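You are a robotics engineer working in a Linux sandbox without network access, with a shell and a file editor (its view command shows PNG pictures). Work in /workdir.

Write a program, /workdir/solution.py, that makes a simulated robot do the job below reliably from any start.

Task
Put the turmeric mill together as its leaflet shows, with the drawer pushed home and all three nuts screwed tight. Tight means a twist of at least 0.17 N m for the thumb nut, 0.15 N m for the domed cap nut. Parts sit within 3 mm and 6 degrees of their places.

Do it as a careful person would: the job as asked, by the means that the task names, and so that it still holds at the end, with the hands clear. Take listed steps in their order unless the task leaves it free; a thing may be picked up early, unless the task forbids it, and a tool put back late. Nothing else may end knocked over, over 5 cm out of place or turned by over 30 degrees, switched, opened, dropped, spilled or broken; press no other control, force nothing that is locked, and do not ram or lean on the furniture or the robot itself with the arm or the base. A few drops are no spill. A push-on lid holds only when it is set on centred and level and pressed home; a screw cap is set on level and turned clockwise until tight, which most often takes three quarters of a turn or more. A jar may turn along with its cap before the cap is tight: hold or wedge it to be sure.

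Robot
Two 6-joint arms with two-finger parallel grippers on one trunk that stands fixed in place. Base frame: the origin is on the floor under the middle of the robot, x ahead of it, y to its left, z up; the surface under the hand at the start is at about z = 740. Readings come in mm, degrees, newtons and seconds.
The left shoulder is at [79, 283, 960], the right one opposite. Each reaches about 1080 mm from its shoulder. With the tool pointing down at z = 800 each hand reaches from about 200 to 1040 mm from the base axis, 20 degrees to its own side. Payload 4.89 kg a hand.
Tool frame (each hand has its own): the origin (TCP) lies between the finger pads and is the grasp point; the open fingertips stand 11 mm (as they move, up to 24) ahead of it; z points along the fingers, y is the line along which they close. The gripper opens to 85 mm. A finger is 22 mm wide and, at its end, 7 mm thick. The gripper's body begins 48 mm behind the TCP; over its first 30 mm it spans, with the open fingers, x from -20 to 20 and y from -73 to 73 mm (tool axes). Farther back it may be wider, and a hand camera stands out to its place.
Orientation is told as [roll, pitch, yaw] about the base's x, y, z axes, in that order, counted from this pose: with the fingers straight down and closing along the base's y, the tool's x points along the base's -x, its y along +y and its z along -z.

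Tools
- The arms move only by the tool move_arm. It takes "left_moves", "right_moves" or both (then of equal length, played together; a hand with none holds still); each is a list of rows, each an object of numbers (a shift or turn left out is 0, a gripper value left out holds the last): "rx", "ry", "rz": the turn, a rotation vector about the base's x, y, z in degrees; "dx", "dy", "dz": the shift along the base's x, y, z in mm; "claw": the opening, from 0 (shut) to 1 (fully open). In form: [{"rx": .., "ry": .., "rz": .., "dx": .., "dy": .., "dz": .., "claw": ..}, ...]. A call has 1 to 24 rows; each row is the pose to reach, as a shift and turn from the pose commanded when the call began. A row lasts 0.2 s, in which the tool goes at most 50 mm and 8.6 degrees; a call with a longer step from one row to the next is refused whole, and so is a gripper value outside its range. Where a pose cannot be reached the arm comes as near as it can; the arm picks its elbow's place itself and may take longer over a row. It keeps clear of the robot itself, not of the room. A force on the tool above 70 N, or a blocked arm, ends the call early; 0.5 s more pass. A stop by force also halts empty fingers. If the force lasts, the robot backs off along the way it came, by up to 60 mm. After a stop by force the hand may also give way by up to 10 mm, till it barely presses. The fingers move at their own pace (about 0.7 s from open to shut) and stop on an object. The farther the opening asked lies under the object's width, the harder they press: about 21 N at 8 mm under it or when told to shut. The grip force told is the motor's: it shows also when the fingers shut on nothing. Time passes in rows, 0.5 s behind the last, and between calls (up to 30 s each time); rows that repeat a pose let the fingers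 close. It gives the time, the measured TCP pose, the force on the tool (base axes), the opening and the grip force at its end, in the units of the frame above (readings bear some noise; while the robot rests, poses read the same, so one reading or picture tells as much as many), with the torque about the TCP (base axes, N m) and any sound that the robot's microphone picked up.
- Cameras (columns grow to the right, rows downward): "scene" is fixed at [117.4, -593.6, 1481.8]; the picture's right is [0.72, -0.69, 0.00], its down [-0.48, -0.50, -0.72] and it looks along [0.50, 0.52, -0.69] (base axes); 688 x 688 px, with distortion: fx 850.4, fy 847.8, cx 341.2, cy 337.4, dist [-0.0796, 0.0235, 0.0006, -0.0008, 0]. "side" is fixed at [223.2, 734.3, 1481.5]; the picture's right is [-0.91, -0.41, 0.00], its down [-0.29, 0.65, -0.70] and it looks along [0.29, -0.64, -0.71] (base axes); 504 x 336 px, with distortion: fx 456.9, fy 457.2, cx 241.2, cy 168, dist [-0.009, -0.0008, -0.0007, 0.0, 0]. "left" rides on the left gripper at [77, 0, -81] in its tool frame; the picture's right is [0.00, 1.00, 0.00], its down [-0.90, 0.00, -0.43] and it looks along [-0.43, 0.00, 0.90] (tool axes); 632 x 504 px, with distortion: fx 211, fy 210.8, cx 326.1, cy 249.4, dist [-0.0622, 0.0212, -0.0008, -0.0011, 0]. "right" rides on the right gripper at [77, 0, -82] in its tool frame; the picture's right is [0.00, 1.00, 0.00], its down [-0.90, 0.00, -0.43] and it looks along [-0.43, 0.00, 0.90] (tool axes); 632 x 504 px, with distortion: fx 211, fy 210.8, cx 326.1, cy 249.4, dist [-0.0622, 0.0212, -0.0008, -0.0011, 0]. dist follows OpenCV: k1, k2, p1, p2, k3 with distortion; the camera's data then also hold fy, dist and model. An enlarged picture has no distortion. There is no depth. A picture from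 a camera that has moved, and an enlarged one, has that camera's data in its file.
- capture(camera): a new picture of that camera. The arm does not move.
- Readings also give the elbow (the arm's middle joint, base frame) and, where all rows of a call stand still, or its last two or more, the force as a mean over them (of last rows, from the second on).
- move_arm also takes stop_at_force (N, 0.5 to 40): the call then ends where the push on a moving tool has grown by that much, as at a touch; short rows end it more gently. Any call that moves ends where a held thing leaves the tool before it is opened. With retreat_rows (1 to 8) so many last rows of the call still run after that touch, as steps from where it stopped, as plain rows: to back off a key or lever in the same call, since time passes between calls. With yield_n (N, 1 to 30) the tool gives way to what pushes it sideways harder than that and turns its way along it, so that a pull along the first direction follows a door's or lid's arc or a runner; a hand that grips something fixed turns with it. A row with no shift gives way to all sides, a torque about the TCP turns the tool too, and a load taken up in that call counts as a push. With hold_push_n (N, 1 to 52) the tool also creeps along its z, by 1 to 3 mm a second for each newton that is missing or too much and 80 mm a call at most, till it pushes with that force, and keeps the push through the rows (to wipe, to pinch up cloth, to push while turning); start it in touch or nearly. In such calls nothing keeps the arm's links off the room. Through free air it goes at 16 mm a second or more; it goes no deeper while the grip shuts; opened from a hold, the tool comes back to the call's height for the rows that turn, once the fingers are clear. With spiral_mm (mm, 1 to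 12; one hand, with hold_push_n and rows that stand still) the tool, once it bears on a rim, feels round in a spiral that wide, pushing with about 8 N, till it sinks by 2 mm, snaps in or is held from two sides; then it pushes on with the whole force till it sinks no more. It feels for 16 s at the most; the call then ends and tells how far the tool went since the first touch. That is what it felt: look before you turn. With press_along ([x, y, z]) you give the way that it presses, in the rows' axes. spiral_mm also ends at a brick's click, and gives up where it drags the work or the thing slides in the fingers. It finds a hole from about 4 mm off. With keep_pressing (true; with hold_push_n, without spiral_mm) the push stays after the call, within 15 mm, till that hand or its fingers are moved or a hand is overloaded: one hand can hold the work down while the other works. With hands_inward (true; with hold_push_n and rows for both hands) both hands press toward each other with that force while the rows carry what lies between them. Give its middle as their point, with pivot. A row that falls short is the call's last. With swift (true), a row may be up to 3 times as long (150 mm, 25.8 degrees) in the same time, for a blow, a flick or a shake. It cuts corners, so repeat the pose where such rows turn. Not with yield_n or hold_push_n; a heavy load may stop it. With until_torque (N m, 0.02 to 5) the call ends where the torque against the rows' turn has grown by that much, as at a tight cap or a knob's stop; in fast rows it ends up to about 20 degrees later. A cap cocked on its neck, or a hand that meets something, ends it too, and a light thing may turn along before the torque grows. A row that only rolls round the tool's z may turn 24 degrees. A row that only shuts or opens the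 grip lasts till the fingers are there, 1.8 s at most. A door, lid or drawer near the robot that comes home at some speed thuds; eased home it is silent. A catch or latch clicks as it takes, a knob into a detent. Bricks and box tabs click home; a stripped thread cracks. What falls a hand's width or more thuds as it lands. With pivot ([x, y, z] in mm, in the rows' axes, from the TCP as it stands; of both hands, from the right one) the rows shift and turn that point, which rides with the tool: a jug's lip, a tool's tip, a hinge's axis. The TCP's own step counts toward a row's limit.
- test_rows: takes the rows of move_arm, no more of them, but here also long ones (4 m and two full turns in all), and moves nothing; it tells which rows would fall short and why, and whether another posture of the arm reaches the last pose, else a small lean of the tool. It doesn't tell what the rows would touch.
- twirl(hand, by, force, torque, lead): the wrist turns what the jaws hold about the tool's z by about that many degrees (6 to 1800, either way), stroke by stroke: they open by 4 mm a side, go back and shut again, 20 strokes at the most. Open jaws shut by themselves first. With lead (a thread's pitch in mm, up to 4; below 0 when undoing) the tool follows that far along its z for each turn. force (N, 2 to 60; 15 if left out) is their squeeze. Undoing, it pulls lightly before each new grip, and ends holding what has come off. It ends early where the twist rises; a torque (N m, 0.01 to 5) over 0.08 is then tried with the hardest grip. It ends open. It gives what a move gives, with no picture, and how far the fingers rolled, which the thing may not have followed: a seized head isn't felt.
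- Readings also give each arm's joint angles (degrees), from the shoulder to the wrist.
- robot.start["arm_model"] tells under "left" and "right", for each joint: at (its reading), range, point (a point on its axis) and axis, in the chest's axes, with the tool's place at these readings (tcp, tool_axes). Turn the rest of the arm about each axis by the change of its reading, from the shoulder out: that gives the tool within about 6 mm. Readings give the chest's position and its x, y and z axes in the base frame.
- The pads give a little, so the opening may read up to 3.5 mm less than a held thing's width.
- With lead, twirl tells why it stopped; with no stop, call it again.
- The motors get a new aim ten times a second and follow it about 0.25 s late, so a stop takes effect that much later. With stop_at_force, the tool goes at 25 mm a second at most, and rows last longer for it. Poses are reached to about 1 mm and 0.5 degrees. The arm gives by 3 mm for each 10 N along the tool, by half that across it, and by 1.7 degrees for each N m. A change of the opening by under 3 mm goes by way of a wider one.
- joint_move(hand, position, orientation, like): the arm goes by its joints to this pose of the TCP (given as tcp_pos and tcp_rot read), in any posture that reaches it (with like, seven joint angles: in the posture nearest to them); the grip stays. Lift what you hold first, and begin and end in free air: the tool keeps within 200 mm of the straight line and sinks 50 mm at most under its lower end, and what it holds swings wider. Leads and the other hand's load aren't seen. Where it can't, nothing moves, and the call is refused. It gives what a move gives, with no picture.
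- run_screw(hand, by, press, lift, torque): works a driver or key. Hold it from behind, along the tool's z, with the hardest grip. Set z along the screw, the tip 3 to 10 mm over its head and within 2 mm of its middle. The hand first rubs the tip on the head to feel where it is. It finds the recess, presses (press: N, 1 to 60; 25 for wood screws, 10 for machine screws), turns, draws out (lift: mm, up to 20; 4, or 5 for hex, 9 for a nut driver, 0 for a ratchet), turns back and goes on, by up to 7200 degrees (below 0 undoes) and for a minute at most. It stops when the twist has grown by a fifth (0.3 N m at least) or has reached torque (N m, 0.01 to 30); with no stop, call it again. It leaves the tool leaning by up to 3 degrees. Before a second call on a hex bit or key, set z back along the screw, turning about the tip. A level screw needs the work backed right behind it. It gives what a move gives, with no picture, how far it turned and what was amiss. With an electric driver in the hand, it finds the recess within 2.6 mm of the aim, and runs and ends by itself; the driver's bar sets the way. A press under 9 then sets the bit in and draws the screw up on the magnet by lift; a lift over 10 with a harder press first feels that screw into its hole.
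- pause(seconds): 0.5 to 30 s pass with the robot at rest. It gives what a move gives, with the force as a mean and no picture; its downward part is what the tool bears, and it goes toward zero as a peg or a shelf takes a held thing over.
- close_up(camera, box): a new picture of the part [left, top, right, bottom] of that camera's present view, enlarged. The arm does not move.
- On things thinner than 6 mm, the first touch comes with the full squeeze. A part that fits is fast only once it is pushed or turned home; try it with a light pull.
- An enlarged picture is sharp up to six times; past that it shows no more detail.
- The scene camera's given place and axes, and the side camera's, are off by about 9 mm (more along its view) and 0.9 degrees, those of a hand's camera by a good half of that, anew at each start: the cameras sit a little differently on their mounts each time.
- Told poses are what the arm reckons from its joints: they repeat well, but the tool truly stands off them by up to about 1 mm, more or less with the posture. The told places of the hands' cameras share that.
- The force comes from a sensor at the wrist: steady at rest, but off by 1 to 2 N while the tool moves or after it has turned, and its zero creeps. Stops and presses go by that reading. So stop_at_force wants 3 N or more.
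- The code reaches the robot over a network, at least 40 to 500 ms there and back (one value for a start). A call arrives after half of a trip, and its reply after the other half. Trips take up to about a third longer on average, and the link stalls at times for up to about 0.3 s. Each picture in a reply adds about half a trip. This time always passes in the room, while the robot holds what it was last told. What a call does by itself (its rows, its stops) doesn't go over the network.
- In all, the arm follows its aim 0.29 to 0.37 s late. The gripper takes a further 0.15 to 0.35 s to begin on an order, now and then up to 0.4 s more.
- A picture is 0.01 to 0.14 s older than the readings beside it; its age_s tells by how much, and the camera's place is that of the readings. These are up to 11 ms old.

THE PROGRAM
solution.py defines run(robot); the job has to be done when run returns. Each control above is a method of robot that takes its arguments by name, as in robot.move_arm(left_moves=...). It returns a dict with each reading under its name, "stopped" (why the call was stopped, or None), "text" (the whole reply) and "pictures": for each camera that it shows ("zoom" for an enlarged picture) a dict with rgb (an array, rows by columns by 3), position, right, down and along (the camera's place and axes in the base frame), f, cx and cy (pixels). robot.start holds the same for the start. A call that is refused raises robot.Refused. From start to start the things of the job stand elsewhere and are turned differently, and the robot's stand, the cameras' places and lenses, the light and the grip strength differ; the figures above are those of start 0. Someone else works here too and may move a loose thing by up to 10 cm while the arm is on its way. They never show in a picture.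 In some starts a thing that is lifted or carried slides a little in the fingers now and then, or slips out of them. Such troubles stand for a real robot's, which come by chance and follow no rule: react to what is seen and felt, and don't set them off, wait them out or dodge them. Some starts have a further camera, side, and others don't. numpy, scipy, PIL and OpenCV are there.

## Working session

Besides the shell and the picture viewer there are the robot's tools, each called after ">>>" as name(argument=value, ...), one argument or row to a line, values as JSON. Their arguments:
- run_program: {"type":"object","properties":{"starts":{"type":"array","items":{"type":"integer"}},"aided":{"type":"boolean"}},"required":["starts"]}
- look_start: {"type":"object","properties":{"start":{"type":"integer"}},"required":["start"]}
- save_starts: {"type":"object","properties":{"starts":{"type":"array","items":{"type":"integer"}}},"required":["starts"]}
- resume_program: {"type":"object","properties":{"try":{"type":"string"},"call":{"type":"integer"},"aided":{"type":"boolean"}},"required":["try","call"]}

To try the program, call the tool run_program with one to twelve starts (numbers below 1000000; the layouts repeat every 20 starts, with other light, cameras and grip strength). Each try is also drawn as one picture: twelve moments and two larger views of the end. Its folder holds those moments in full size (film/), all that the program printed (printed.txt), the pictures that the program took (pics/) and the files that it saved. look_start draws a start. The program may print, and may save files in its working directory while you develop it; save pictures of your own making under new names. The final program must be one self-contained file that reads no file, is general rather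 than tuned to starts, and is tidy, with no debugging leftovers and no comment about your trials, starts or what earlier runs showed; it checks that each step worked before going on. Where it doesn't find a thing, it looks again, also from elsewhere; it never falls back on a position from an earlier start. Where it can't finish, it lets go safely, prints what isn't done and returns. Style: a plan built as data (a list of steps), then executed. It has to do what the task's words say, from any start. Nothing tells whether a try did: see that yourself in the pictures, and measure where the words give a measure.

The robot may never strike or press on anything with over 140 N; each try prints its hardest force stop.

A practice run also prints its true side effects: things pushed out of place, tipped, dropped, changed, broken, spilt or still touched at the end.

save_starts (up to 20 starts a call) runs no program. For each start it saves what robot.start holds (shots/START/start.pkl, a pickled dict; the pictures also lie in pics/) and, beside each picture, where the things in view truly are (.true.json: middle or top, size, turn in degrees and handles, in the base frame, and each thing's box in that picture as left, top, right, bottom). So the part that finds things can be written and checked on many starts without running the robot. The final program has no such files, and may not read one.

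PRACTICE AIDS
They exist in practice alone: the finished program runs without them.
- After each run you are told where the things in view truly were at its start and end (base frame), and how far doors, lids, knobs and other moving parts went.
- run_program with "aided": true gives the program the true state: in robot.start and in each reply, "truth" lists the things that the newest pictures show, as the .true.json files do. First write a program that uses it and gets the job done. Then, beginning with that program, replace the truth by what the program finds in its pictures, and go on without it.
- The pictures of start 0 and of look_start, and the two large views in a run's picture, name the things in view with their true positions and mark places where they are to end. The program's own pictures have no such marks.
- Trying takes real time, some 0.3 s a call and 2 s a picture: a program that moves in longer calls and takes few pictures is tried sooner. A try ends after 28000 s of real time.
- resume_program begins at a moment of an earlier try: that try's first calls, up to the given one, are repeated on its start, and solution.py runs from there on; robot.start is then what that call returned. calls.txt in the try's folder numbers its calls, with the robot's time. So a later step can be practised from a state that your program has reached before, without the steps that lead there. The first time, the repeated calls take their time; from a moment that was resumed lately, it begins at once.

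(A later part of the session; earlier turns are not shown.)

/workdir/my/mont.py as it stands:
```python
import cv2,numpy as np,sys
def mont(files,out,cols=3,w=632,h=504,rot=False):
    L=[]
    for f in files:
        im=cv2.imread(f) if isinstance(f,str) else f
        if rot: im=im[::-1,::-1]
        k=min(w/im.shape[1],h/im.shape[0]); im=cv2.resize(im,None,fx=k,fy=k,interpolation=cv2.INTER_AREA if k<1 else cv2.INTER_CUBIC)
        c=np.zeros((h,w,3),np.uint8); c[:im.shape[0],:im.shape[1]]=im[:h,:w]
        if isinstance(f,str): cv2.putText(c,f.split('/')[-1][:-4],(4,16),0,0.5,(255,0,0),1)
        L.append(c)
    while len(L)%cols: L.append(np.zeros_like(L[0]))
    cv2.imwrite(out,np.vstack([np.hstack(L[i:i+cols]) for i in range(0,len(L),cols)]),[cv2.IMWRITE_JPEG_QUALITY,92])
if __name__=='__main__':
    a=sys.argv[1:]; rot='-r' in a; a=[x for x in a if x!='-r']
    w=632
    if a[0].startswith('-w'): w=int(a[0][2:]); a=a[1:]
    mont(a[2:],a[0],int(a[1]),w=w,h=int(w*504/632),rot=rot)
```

```bash
cd /workdir
cd my; cat > t1.py <<'E'
import pickle,cv2,numpy as np
from mont import mont
L=[]
for s in (1,5,10,18):
    log=pickle.load(open(f'../runs/014_start{s}/log.pkl','rb'))
    d={e[0]:e for e in log}
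    for n in ('left_s2','right_s2','left_s0','right_s0'): L.append(d[n][1]['rgb'][:,:,::-1])
    print({k:v for k,v in d['left_s0'][1].items() if k!='rgb'}) if s==1 else 0
mont(L,'a.jpg',4,w=474,h=378,rot=True)
E
python3 t1.py
```

```text
{'position': array([ 400. ,  215.1, 1091.6]), 'right': array([-7.0e-04,  1.0e+00, -1.3e-03]), 'down': array([0.9024, 0.0012, 0.4308]), 'along': array([ 4.308e-01, -9.000e-04, -9.024e-01]), 'f': 404.3, 'cx': 314.8, 'cy': 439.3, 'age_s': 0.023}
```

View /workdir/my/a.jpg

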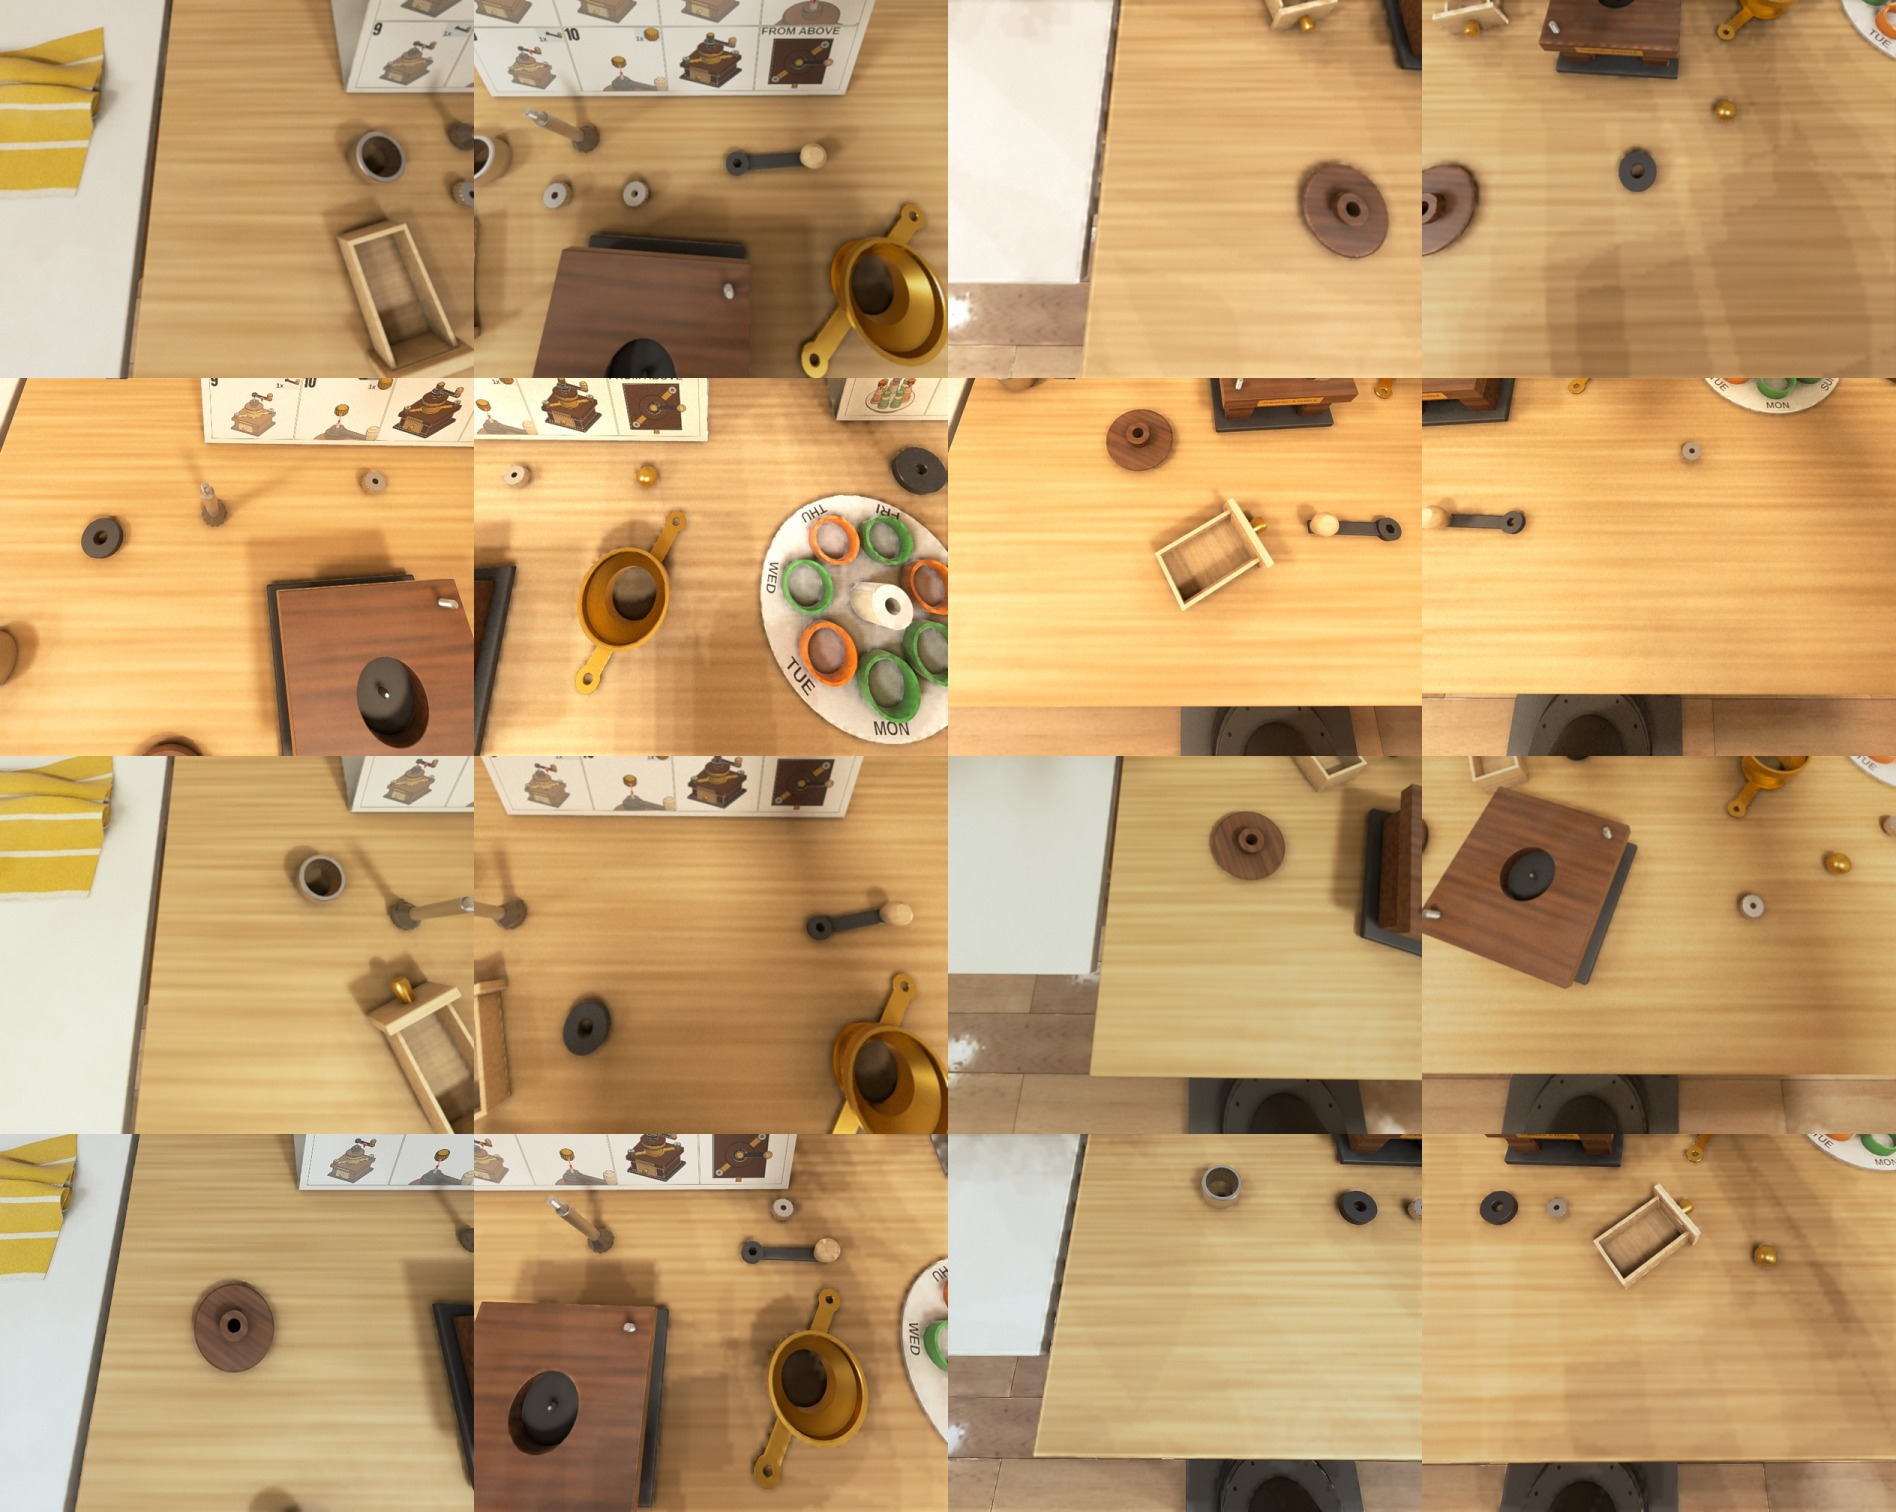

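```bash
cd /workdir/my; cat > t2.py <<'E'
import pickle,numpy as np
from scipy.spatial.transform import Rotation as Rot
np.set_printoptions(suppress=True,precision=2,linewidth=200)
for s in range(0,20,2):
    d=pickle.load(open(f'../shots/{s}/start.pkl','rb')); o=[]
    for h in ('left','right'):
        p=d['pictures'][h]; R=Rot.from_euler('xyz',d[h+'_tcp_rot'],degrees=True).as_matrix()@np.diag([-1,1,-1])
        o+=[R.T@(p['position']-d[h+'_tcp_pos']),np.degrees(np.arcsin((R.T@p['along'])[0])).round(1),p['f'],p['cx'],p['cy'],p['dist'][0],p['rgb'].shape[:2]]
    print(s,*o)
print(d['arm_model']['right']); print(d['chest position'], [k for k in d])
E
python3 t2.py
```

```text
0 [ 76.54   0.   -81.57] -25.6 211.0 326.1 249.4 -0.0622 (504, 632) [ 77.5   0.1 -81.1] -25.6 211.0 326.1 249.4 -0.0622 (504, 632)
2 [ 76.8   0.  -81.8] -25.5 211.0 326.1 249.4 -0.0622 (504, 632) [ 76.9   0.4 -81.1] -25.5 211.0 326.1 249.4 -0.0622 (504, 632)
4 [ 76.64  -0.07 -81.67] -25.5 211.0 326.1 249.4 -0.0622 (504, 632) [ 77.4  -0.1 -81. ] -25.4 211.0 326.1 249.4 -0.0622 (504, 632)
6 [ 76.96  -0.09 -81.63] -25.5 211.0 326.1 249.4 -0.0622 (504, 632) [ 76.9   0.  -81.2] -25.5 211.0 326.1 249.4 -0.0622 (504, 632)
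8 [ 77.44  -0.04 -81.77] -25.5 211.0 326.1 249.4 -0.0622 (504, 632) [ 76.8    0.44 -80.9 ] -25.6 211.0 326.1 249.4 -0.0622 (504, 632)
10 [ 77.14   0.05 -81.37] -25.5 211.0 326.1 249.4 -0.0622 (504, 632) [ 76.7    0.03 -81.2 ] -25.5 211.0 326.1 249.4 -0.0622 (504, 632)
12 [ 77.3  -0.1 -81.7] -25.5 211.0 326.1 249.4 -0.0622 (504, 632) [ 76.6  -0.1 -81.1] -25.5 211.0 326.1 249.4 -0.0622 (504, 632)
14 [ 76.6  -0.2 -81.6] -25.4 211.0 326.1 249.4 -0.0622 (504, 632) [ 77.1   0.3 -81. ] -25.4 211.0 326.1 249.4 -0.0622 (504, 632)
16 [ 77.1   0.5 -81.5] -25.5 211.0 326.1 249.4 -0.0622 (504, 632) [ 76.6  -0.1 -81. ] -25.5 211.0 326.1 249.4 -0.0622 (504, 632)
18 [ 76.6   0.1 -81.7] -25.5 211.0 326.1 249.4 -0.0622 (504, 632) [ 77.3   -0.17 -81.2 ] -25.6 211.0 326.1 249.4 -0.0622 (504, 632)
{'at': [-5.08, 10.02, 0.0, 85.09, 95.15, 90.01, -5.13], 'range': [[-170.0, 170.0], [-95.0, 112.0], [0.0, 0.0], [2.0, 164.0], [-66.0, 273.0], [-170.0, 170.0], [-175.0, 175.0]], 'point': [[60.0, -420.0, 0.0], [72.2, -282.5, 0.0], [72.2, -282.5, 0.0], [134.3, -419.6, 418.5], [523.2, -454.2, 383.6], [534.5, -327.7, 383.6], [634.1, -336.5, 283.7]], 'axis': [[0.0, 0.0, 1.0], [0.0886, 0.9961, 0.0], [0.0, 0.0, 0.0], [0.0886, 0.9961, 0.0], [-0.0886, -0.9961, 0.0], [-0.9961, 0.0886, -0.0007], [0.0007, -0.0002, -1.0]], 'slides': [False, False, False, False, False, False, False], 'tcp': [634.2, -336.6, 141.6], 'tool_axes': [[-1.0, -0.0008, -0.0007], [-0.0008, 1.0, -0.0002], [0.0007, -0.0002, -1.0]]}
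[0.0, -0.2, 959.9] ['stopped', 'text', 'clock', 'left_tcp_pos', 'left_tcp_rot', 'left_contact_force', 'left_ft_torque', 'left_width', 'left_gripper_force', 'left_joint angles', 'left_elbow', 'right_tcp_pos', 'right_tcp_rot', 'right_contact_force', 'right_ft_torque', 'right_width', 'right_gripper_force', 'right_joint angles', 'right_elbow', 'chest position', 'chest axes', 'pictures', 'arm_model']
```

```bash
cd /workdir; ls; ls my runs
```

```text
my
pics
runs
shots
solution.py
start0
my:
a.jpg
b.jpg
c.jpg
cal0.pkl
cal0.py
cal1.py
cal2.py
d.jpg
geo.py
lay.py
layouts.png
mont.py
mount0.pkl
probe2.py
probe_lib.py
scenes0.jpg
scenes12.jpg
scenes18.jpg
scenes6.jpg
t1.py
t2.py
truth.txt
vis0.py

runs:
002_start0
003_start0
004_start0
005_start0
006_start0
007_start0
008_start0
009_start0
010_start0
011_start0
012_start0
013_start0
014_start1
014_start10
014_start13
014_start15
014_start17
014_start18
014_start5
014_start8
```

```bash
cd /workdir/my; cat vis0.py; echo ------; cat cal2.py; echo ------; cat probe2.py; echo -----; cat geo.py; echo ----; cat lay.py; echo ----; cat mont.py
```

```text
import numpy as np, cv2, pickle
from scipy.spatial.transform import Rotation as Rot
from scipy.optimize import least_squares
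R0=np.diag([-1.,1,-1])
a=np.radians(25.5)
A0=np.array([[0,-np.cos(a),-np.sin(a)],[1,0,0],[0,-np.sin(a),np.cos(a)]])
C0=np.array([77,0,-81.])
class View:
    def __init__(s,e,mode=1):
        s.name,z,p,r=e[:4]; s.z=z
        s.rgb=z['rgb']; s.f=z['f']; s.c=np.array([z['cx'],z['cy']]); s.hand=s.name.split('_')[0]
        s.img=cv2.GaussianBlur(np.sqrt(s.rgb.astype(np.float32)/255),(0,0),0.8)
        A=np.c_[z['right'],z['down'],z['along']]; A=Rot.from_matrix(A).as_matrix()
        s.R=A@A0.T if mode else Rot.from_euler('xyz',r,degrees=True).as_matrix()@R0
        s.p=np.array(p) if mode<2 else z['position']-s.R@C0
    def cam(s,m):
        return s.p+s.R@(C0+m[:3]), s.R@A0@Rot.from_rotvec(m[3:6],degrees=True).as_matrix()
    def proj(s,P,m):
        c,A=s.cam(m); q=(P-c)@A; return q[...,:2]/q[...,2:]*s.f+s.c
    def ray(s,uv,m):
        c,A=s.cam(m); d=A@np.r_[(np.array(uv,float)-s.c)/s.f,1]; return c,d
    def plane(s,uv,z,m):
        c,d=s.ray(uv,m); return c+d*(z-c[2])/d[2]
    def edges(s,P,T,m,rad):
        uv=s.proj(P,m); t=s.proj(P+T*0.1,m)-uv; t/=np.linalg.norm(t,axis=1)[:,None]; n=np.c_[-t[:,1],t[:,0]]
        k=np.arange(-rad,rad+.1,.5); pr=0
        for o in (-2,-1,0,1,2):
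            g=(uv[:,None]+n[:,None]*k[None,:,None]+t[:,None]*o).astype(np.float32)
            pr=pr+cv2.remap(s.img,g[...,0],g[...,1],cv2.INTER_CUBIC,borderMode=cv2.BORDER_REPLICATE)/5
        d=np.linalg.norm(pr[:,2:]-pr[:,:-2],axis=2); i=d[:,1:-1].argmax(1)+1; r=np.arange(len(d))
        l,c,h=d[r,i-1],d[r,i],d[r,i+1]; off=k[i+1]+0.5*np.clip(0.5*(l-h)/np.minimum(l-2*c+h,-1e-9),-1,1)
        H,W=s.img.shape[:2]
        ok=(uv[:,0]>rad)&(uv[:,0]<W-rad)&(uv[:,1]>rad)&(uv[:,1]<H-rad)&(c>0.02)
        return uv+n*off[:,None],n,ok
def seg(a,b,n):
    a,b=np.array(a,float),np.array(b,float); t=(np.arange(n)+.5)/n
    return a+(b-a)*t[:,None],np.tile((b-a)/np.linalg.norm(b-a),(n,1))
def circ(r,z,n,c=(0,0)):
    t=np.arange(n)*2*np.pi/n
    return np.c_[c[0]+r*np.cos(t),c[1]+r*np.sin(t),np.full(n,z)],np.c_[-np.sin(t),np.cos(t),0*t]
def cat(L): return np.vstack([l[0] for l in L]),np.vstack([l[1] for l in L])
def Rz(d): return Rot.from_euler('z',d,degrees=True).as_matrix()
------
from vis0 import *
np.set_printoptions(suppress=True,linewidth=200)
log=pickle.load(open('/workdir/runs/004_start0/log.pkl','rb'))
cal=pickle.load(open('cal0.pkl','rb'))
def box(x,g):
    h=g[0]; c=[(-h,-h,0),(h,-h,0),(h,h,0),(-h,h,0)]
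    P,T=cat([seg(c[i],c[(i+1)%4],30) for i in range(4)]+[circ(g[1],0,40)])
    R=Rz(x[9]); return P@R.T+x[6:9],T@R.T
def fing(g):
    w,zt,xb,xf=g[2:6]; L=[]
    for s in (1,-1):
        L+=[seg((-5,s*w,zt),(5,s*w,zt),12),seg((-xf,s*w,zt-25),(-xf,s*w,zt-7),12),seg((xb,s*(w+1),zt-2),(xb,s*(w+5.5),zt-2),8)]
    return cat(L)
def run(sel,fix=None,hands=('right','left')):
    V={h:[View(e,1) for e in log if e[0].startswith(h+'_z') and int(e[0].split('_z')[1]) in sel] for h in hands}
    F={}
    for h in hands:
        v=View([e for e in log if e[0]==h+'_f1'][0]); v.R=np.eye(3); v.p=np.zeros(3); F[h]=v
    x=np.r_[cal['right',1][:10],cal['left',1][:10],72,24.6,42.65,11,9.8,11]
    if fix is not None: x[20:]=fix
    for rad in (5,3,3):
        E={}
        for k,h in enumerate(hands):
            m=x[10*k:10*k+10]; E[h]=[v.edges(*box(m,x[20:]),m,rad) for v in V[h]]+[F[h].edges(*fing(x[20:]),m,rad)]
        def res(x,each=False):
            r=[]
            for k,h in enumerate(hands):
                m=x[10*k:10*k+10]
                for v,e in zip(V[h]+[F[h]],E[h]):
                    P=fing(x[20:])[0] if v is F[h] else box(m,x[20:])[0]
                    r.append((((v.proj(P,m)-e[0])*e[1]).sum(1))[e[2]])
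            r.append((x[20:]-fix)*1000 if fix is not None else np.array([(x[22]-42.65)*100,(x[25]-11)*100]))
            return r if each else np.concatenate(r)
        x=least_squares(res,x,loss='cauchy',f_scale=max(rad/8,.4)).x
    print(sel);print(x[:10].round(2));print(x[10:20].round(2));print(x[20:].round(2),[round(float(np.median(np.abs(r))),2) for r in res(x,True)])
    return x
x=run(range(15))
pickle.dump({'right':x[:6],'left':x[10:16]},open('mount0.pkl','wb'))
for sel in ([3,5,7],[4,5,6],[0,2,8],[1,0,9],[5,0,6],[5],[0]): run(sel,x[20:])
------
import numpy as np, cv2, pickle
from scipy.spatial.transform import Rotation as Rot
R0=np.diag([-1.,1,-1])
def tipz(w): return -32.3+np.sqrt(57.15**2-(w/2-5.5)**2)
def rot(yaw,pitch=0): return Rot.from_euler('xyz',[0,-pitch,yaw],degrees=True)
def d2(a): return np.array([np.cos(np.radians(a)),np.sin(np.radians(a)),0])
class P:
    def __init__(s,robot):
        s.robot=robot; s.r=robot.start; s.truth={}; s.log=[]; s.n=0; s.upd(robot.start); s.cmd={}; s.sync('left'); s.sync('right')
    def upd(s,r):
        if 'left_tcp_pos' in r: s.r=r
        for t in r.get('truth',[]): s.truth[t['name']]=t
        return r
    def say(s,h,tag):
        r=s.r; extra=[l for l in r['text'].split('\n') if not l.startswith(('left_','right_','clock','chest','left j','right j'))]
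        print(s.n,tag,h[0],r['clock'],r[h+'_tcp_pos'],r[h+'_tcp_rot'],'F',r[h+'_contact_force'],'T',r[h+'_ft_torque'],'w',r[h+'_width'],r[h+'_gripper_force'],'STOP' if r['stopped'] else '',[e.split('; the commanded')[0] for e in extra] or '')
    def call(s,h,tag,name,**kw):
        s.n+=1; r=s.upd(getattr(s.robot,name)(**kw)); s.say(h,tag); return r
    def pos(s,h): return np.array(s.r[h+'_tcp_pos'])
    def yaw(s,h):
        az=s.r[h+'_joint angles'][0]*(1 if h=='right' else -1); y=s.r[h+'_tcp_rot'][2]
        return az+(y-az+180)%360-180
    def sync(s,h): s.cmd[h]=[s.pos(h),Rot.from_euler('xyz',s.r[h+'_tcp_rot'],degrees=True)]
    def go(s,h,p,yaw=None,pitch=None,claw=None,step=45,tag='go',turn=7.5,**kw):
        p0,r0=s.cmd[h]; e=r0.as_euler('xyz',degrees=True); y0=s.yaw(h); y0+=(e[2]-y0+180)%360-180; t0=-e[1]
        if yaw is None: yaw=y0
        if pitch is None: pitch=t0 if abs(t0)>3 else 0
        d=np.array(p)-p0
        n=int(max(1,np.ceil(np.linalg.norm(d)/step),np.ceil(np.hypot(yaw-y0,pitch-t0)/turn)))
        if n>24:
            r=s.go(h,p0+d/2,(y0+yaw)/2,(t0+pitch)/2,claw,step,tag,turn,**kw)
            return r if r['stopped'] else s.go(h,p,yaw,pitch,claw,step,tag,turn,**kw)
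        rows=[]
        for i in range(1,n+1):
            f=i/n; rv=(rot(y0+(yaw-y0)*f,t0+(pitch-t0)*f)*r0.inv()).as_rotvec(degrees=True)
            rows.append(dict(zip(['dx','dy','dz','rx','ry','rz'],map(float,np.r_[d*f,rv]))))
            if claw is not None: rows[-1]['claw']=claw
        r=s.call(h,tag,'move_arm',**{h+'_moves':rows},**kw)
        if r['stopped'] or 'hold_push_n' in kw: s.sync(h)
        else:
            s.cmd[h]=[np.array(p,float),rot(yaw,pitch)]
            if not kw: s.cmd[h][0]=s.cmd[h][0]+0.25*(s.pos(h)-p)
        return r
    def fine(s,h,p,yaw,pitch=0,claw=None):
        s.go(h,p,yaw,pitch,claw)
    def rel(s,h,d,step=45,tag='rel',**kw): return s.go(h,s.cmd[h][0]+d,step=step,tag=tag,**kw)
    def twirl(s,h,**kw): r=s.call(h,'twirl'+str(kw),'twirl',hand=h,**kw); s.sync(h); return r
    def claw(s,h,c): return s.call(h,'claw','move_arm',**{h+'_moves':[{'claw':float(c)}]})
    def up(s,h,z): p=s.pos(h); return s.rel(h,[0,0,z-p[2]],tag='up')
    def pic(s,h,name,box=(176,130,476,370)):
        s.n+=1; r=s.upd(s.robot.close_up(camera=h,box=list(box))); z=r['pictures']['zoom']
        s.log.append((h+'_'+name,z,s.r[h+'_tcp_pos'],s.r[h+'_tcp_rot'],s.r[h+'_width'])); cv2.imwrite(name+'.png',z['rgb'][:,:,::-1]); pickle.dump(s.log,open('log.pkl','wb'))
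    def tr(s,*names):
        for n in names: t=s.truth.get(n,{}); print('     TRUTH',n,t.get('centre'),t.get('yaw'),t.get('tilt'),t.get('foot_top_z'),{k:v for k,v in t.items() if k not in('name','centre','yaw','tilt','foot_top_z','size')})
    def pick(s,h,xy,ztip,w,yaw,op=None,zup=960,pitch=0):
        z=740+ztip+tipz(w)*np.cos(np.radians(pitch))
        s.go(h,[*xy,zup],yaw,pitch,claw=min(1,(op or w+16)/85)); s.fine(h,np.r_[xy,z+25],yaw,pitch); s.fine(h,np.r_[xy,z],yaw,pitch); s.claw(h,0); s.up(h,zup); return z-740
BOX={'right':(np.array([569,-18,740.4]),-96.8),'left':(np.array([568.1,-17.2,739.7]),-96.65)}
def bx(h,x,y,z):
    c,a=BOX[h]; return c+x*d2(a)+y*d2(a+90)+[0,0,z]
-----
from vis0 import *
np.set_printoptions(suppress=True,linewidth=200,precision=2)
log=pickle.load(open('/workdir/runs/003_start0/log.pkl','rb')); M=pickle.load(open('mount0.pkl','rb'))
V={}
for e in log:
    v=View(e); v.m=M['left' if e[0].split('_')[0] in('lid','burr','drawer','collar','shaft') else 'right']; V[e[0]]=v
def px(u,v,col=0,row=0,k=1): return (631-(u*k-632*col),503-(v*k-504*row))
def onplane(n,uv,p,nrm):
    c,d=V[n].ray(uv,V[n].m); nrm=np.array(nrm,float); return c+d*((np.array(p)-c)@nrm)/(d@nrm)
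def tri(*obs):
    A=0;b=0
    for n,uv in obs:
        c,d=V[n].ray(uv,V[n].m); d/=np.linalg.norm(d); Q=np.eye(3)-np.outer(d,d); A=A+Q; b=b+Q@c
    return np.linalg.solve(A,b)
if __name__=='__main__':
    B=np.array([569,-18,740.]); Rb=Rz(-96.8); loc=lambda p:Rb.T@(p-B)
    fr=lambda u,v,y:loc(onplane('box_front',px(u,v,1),B+Rb@[0,y,0],Rb[:,1]))
    print('top plate',fr(681,306,-72),fr(1210,297,-72),fr(689,353,-72),fr(1202,347,-72))
    print('label',fr(816,313,-72),fr(1073,344,-72))
    print('base',fr(705,487,-75),fr(1192,479,-75),fr(704,502,-75))
    for zb in (10,12,14):
        print('wall foot',zb,[loc(onplane('box_front',px(u,v,1),[0,0,740+zb],[0,0,1])) for u,v in((753,446),(845,446),(858,436),(1038,434),(1050,443),(1139,442))])
    print('stud',loc(tri(('box_front',px(746,221,1)),('box_top',px(142,376)))),loc(tri(('box_front',px(1072,74,1)),('box_top',px(450,106)))))
    print('pin',loc(tri(('box_front',px(944,191,1)),('box_top',px(313,227)))))
    print('recess floor', [loc(onplane('box_front',px(944,180,1),B+Rb@[0,24.6,0],Rb[:,1]))])
    # drawer
    T=lambda a,b:tri(('drawer_top',px(*a,1,1)),('drawer_side',px(*b,2,1)))
    D=np.array([603,161,740.]);Rd=Rz(-9); ld=lambda p:Rd.T@(p-D)
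    for n,a,b in (('back far',(762,623),(1350,710)),('back near',(704,849),(1390,836)),('panel far in',(1072,636),(1627,619)),('panel far out',(1102,638),(1646,616)),('panel near in',(1056,964),(1752,740)),('panel near out',(1088,967),(1772,733)),('side near/panel',(1047,908),(1724,757))):
        print(n,ld(T(a,b)))
    print('knob',[ld(onplane('drawer_top',px(u,v,1,1),[0,0,761.5],[0,0,1])) for u,v in((1099,762),(1097,815),(1140,757),(1138,824),(1155,768),(1154,815))])
    print('foot',[ld(onplane('drawer_side',px(u,v,2,1),[0,0,z],[0,0,1])) for u,v,z in((1397,948,740),(1397,948,743),(1734,871,740),(1758,866,740))])
    # shaft profile
    for n,pts,col in (('shaft_up',[(920,100),(893,122),(955,120),(890,245),(880,268),(968,268),(863,335),(986,335)],1),('shaft_side',[(306,34),(284,124),(328,124),(286,375),(327,375),(258,440),(356,440),(260,466),(355,466)],0)):
        S=tri(('shaft_top',px(296,775,0,1)),('shaft_up',px(920,101,1))); c,_=V[n].cam(V[n].m); nr=np.r_[(S-c)[:2],0]
        print(n,S,[(round(float(np.linalg.norm((p-S)[:2])),1),round(float(p[2]-740),1)) for p in [onplane(n,px(u,v,col),S,nr) for u,v in pts]])
    def fitc(names,c,circs,label):
        x=np.r_[c,np.ravel(circs)].astype(float)
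        def mod(x): return cat([circ(r,z+740,48,x[:2]) for r,z in x[2:].reshape(-1,2)])
        for rad in (8,4,3):
            E=[V[n].edges(*mod(x),V[n].m,rad) for n in names]
            f=lambda x:np.concatenate([(((V[n].proj(mod(x)[0],V[n].m)-e[0])*e[1]).sum(1))[e[2]] for n,e in zip(names,E)])
            x=least_squares(f,x,loss='cauchy',f_scale=max(rad/8,.4)).x
        print(label,x,np.median(np.abs(f(x))).round(2))
        for n in names:
            im=V[n].rgb[:,:,::-1].copy()
            for u in V[n].proj(mod(x)[0],V[n].m): cv2.circle(im,tuple(np.round(u).astype(int)),1,(0,255,0),-1)
            ims.append(im)
    ims=[]
    fitc(['hop_top','hop_side'],(541.5,-196.5),[(40.5,52),(36,52)],'hopper')
    fitc(['lid_top','lid_side'],(547,312),[(41,9.5),(13,26),(6.5,26)],'lid')
    fitc(['burr_top','burr_side'],(437,213),[(22.5,30),(19.5,30)],'burr')
    fitc(['collar_top','collar_side'],(708,204),[(20,12.5),(6.5,12)],'collar')
    fitc(['nut_top','nut_side'],(415.5,-140.5),[(11,16),(3.2,16)],'nut')
    h=tri(('crank_top',px(1075,663,1,1)),('crank_side',px(1694,686,2,1))); k=tri(('crank_top',px(783,803,1,1)),('crank_side',px(1437,706,2,1)));print('crank',h,k,np.linalg.norm((h-k)[:2]))
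    fitc(['crank_top','crank_side'],h[:2],[(12,h[2]-740)],'hub')
    e1=tri(('hop_top',px(1723,98,2)),('hop_side',px(479,712,0,1))); e2=tri(('hop_top',px(1399,383,2)),('hop_side',px(62,932,0,1))); print('ears',e1,e2,np.linalg.norm(e1-e2))
    from mont import mont; mont(ims,'a.jpg',4,w=474,h=378,rot=True)
----
import pickle, json, numpy as np, cv2
def truth(s):
    th={}
    for c in ['scene','right','left','side']:
        for t in json.load(open(f'/workdir/shots/{s}/pics/000_{c}.true.json'))['things']:
            th[(t['name'],tuple(t['centre']))]=t
    return list(th.values())
if __name__=='__main__':
    ims=[]
    k=0.4
    for s in range(20):
        im=np.full((330,480,3),255,np.uint8)
        P=lambda x,y:(int((600-y)*k),int((1050-x)*k))
        for t in truth(s):
            if 'size' not in t: continue
            a=np.radians(t['yaw']);u=np.array([np.cos(a),np.sin(a)]);v=np.array([-u[1],u[0]]);c=np.array(t['centre'][:2]);w,h=t['size'][0]/2,t['size'][1]/2
            pts=np.array([P(*(c+u*i*w+v*j*h)) for i,j in [(1,1),(1,-1),(-1,-1),(-1,1)]])
            cv2.polylines(im,[pts],True,(0,0,0))
            if t['name'] in('mill box','mill drawer'): cv2.line(im,P(*c),P(*(c-v*h*1.3)),(0,0,255),2)
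            if t['name'] in('mill hopper',): cv2.line(im,P(*(c+(u+v)*w)),P(*(c-(u+v)*w)),(0,160,255),2)
            cv2.putText(im,t['name'].split()[-1][:4],P(*c),0,0.35,(255,0,0))
        cv2.line(im,P(300,600),P(300,-600),(200,200,200));cv2.line(im,P(250,0),P(1000,0),(200,200,200))
        cv2.putText(im,str(s),(5,25),0,0.9,(0,0,255),2); cv2.rectangle(im,(0,0),(479,329),(0,0,0))
        ims.append(im)
    cv2.imwrite('my/layouts.png',np.vstack([np.hstack(ims[i:i+4]) for i in range(0,20,4)]))
----
import cv2,numpy as np,sys
def mont(files,out,cols=3,w=632,h=504,rot=False):
    L=[]
    for f in files:
        im=cv2.imread(f) if isinstance(f,str) else f
        if rot: im=im[::-1,::-1]
        k=min(w/im.shape[1],h/im.shape[0]); im=cv2.resize(im,None,fx=k,fy=k,interpolation=cv2.INTER_AREA if k<1 else cv2.INTER_CUBIC)
        c=np.zeros((h,w,3),np.uint8); c[:im.shape[0],:im.shape[1]]=im[:h,:w]
        if isinstance(f,str): cv2.putText(c,f.split('/')[-1][:-4],(4,16),0,0.5,(255,0,0),1)
        L.append(c)
    while len(L)%cols: L.append(np.zeros_like(L[0]))
    cv2.imwrite(out,np.vstack([np.hstack(L[i:i+cols]) for i in range(0,len(L),cols)]),[cv2.IMWRITE_JPEG_QUALITY,92])
if __name__=='__main__':
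    a=sys.argv[1:]; rot='-r' in a; a=[x for x in a if x!='-r']
    w=632
    if a[0].startswith('-w'): w=int(a[0][2:]); a=a[1:]
    mont(a[2:],a[0],int(a[1]),w=w,h=int(w*504/632),rot=rot)
```

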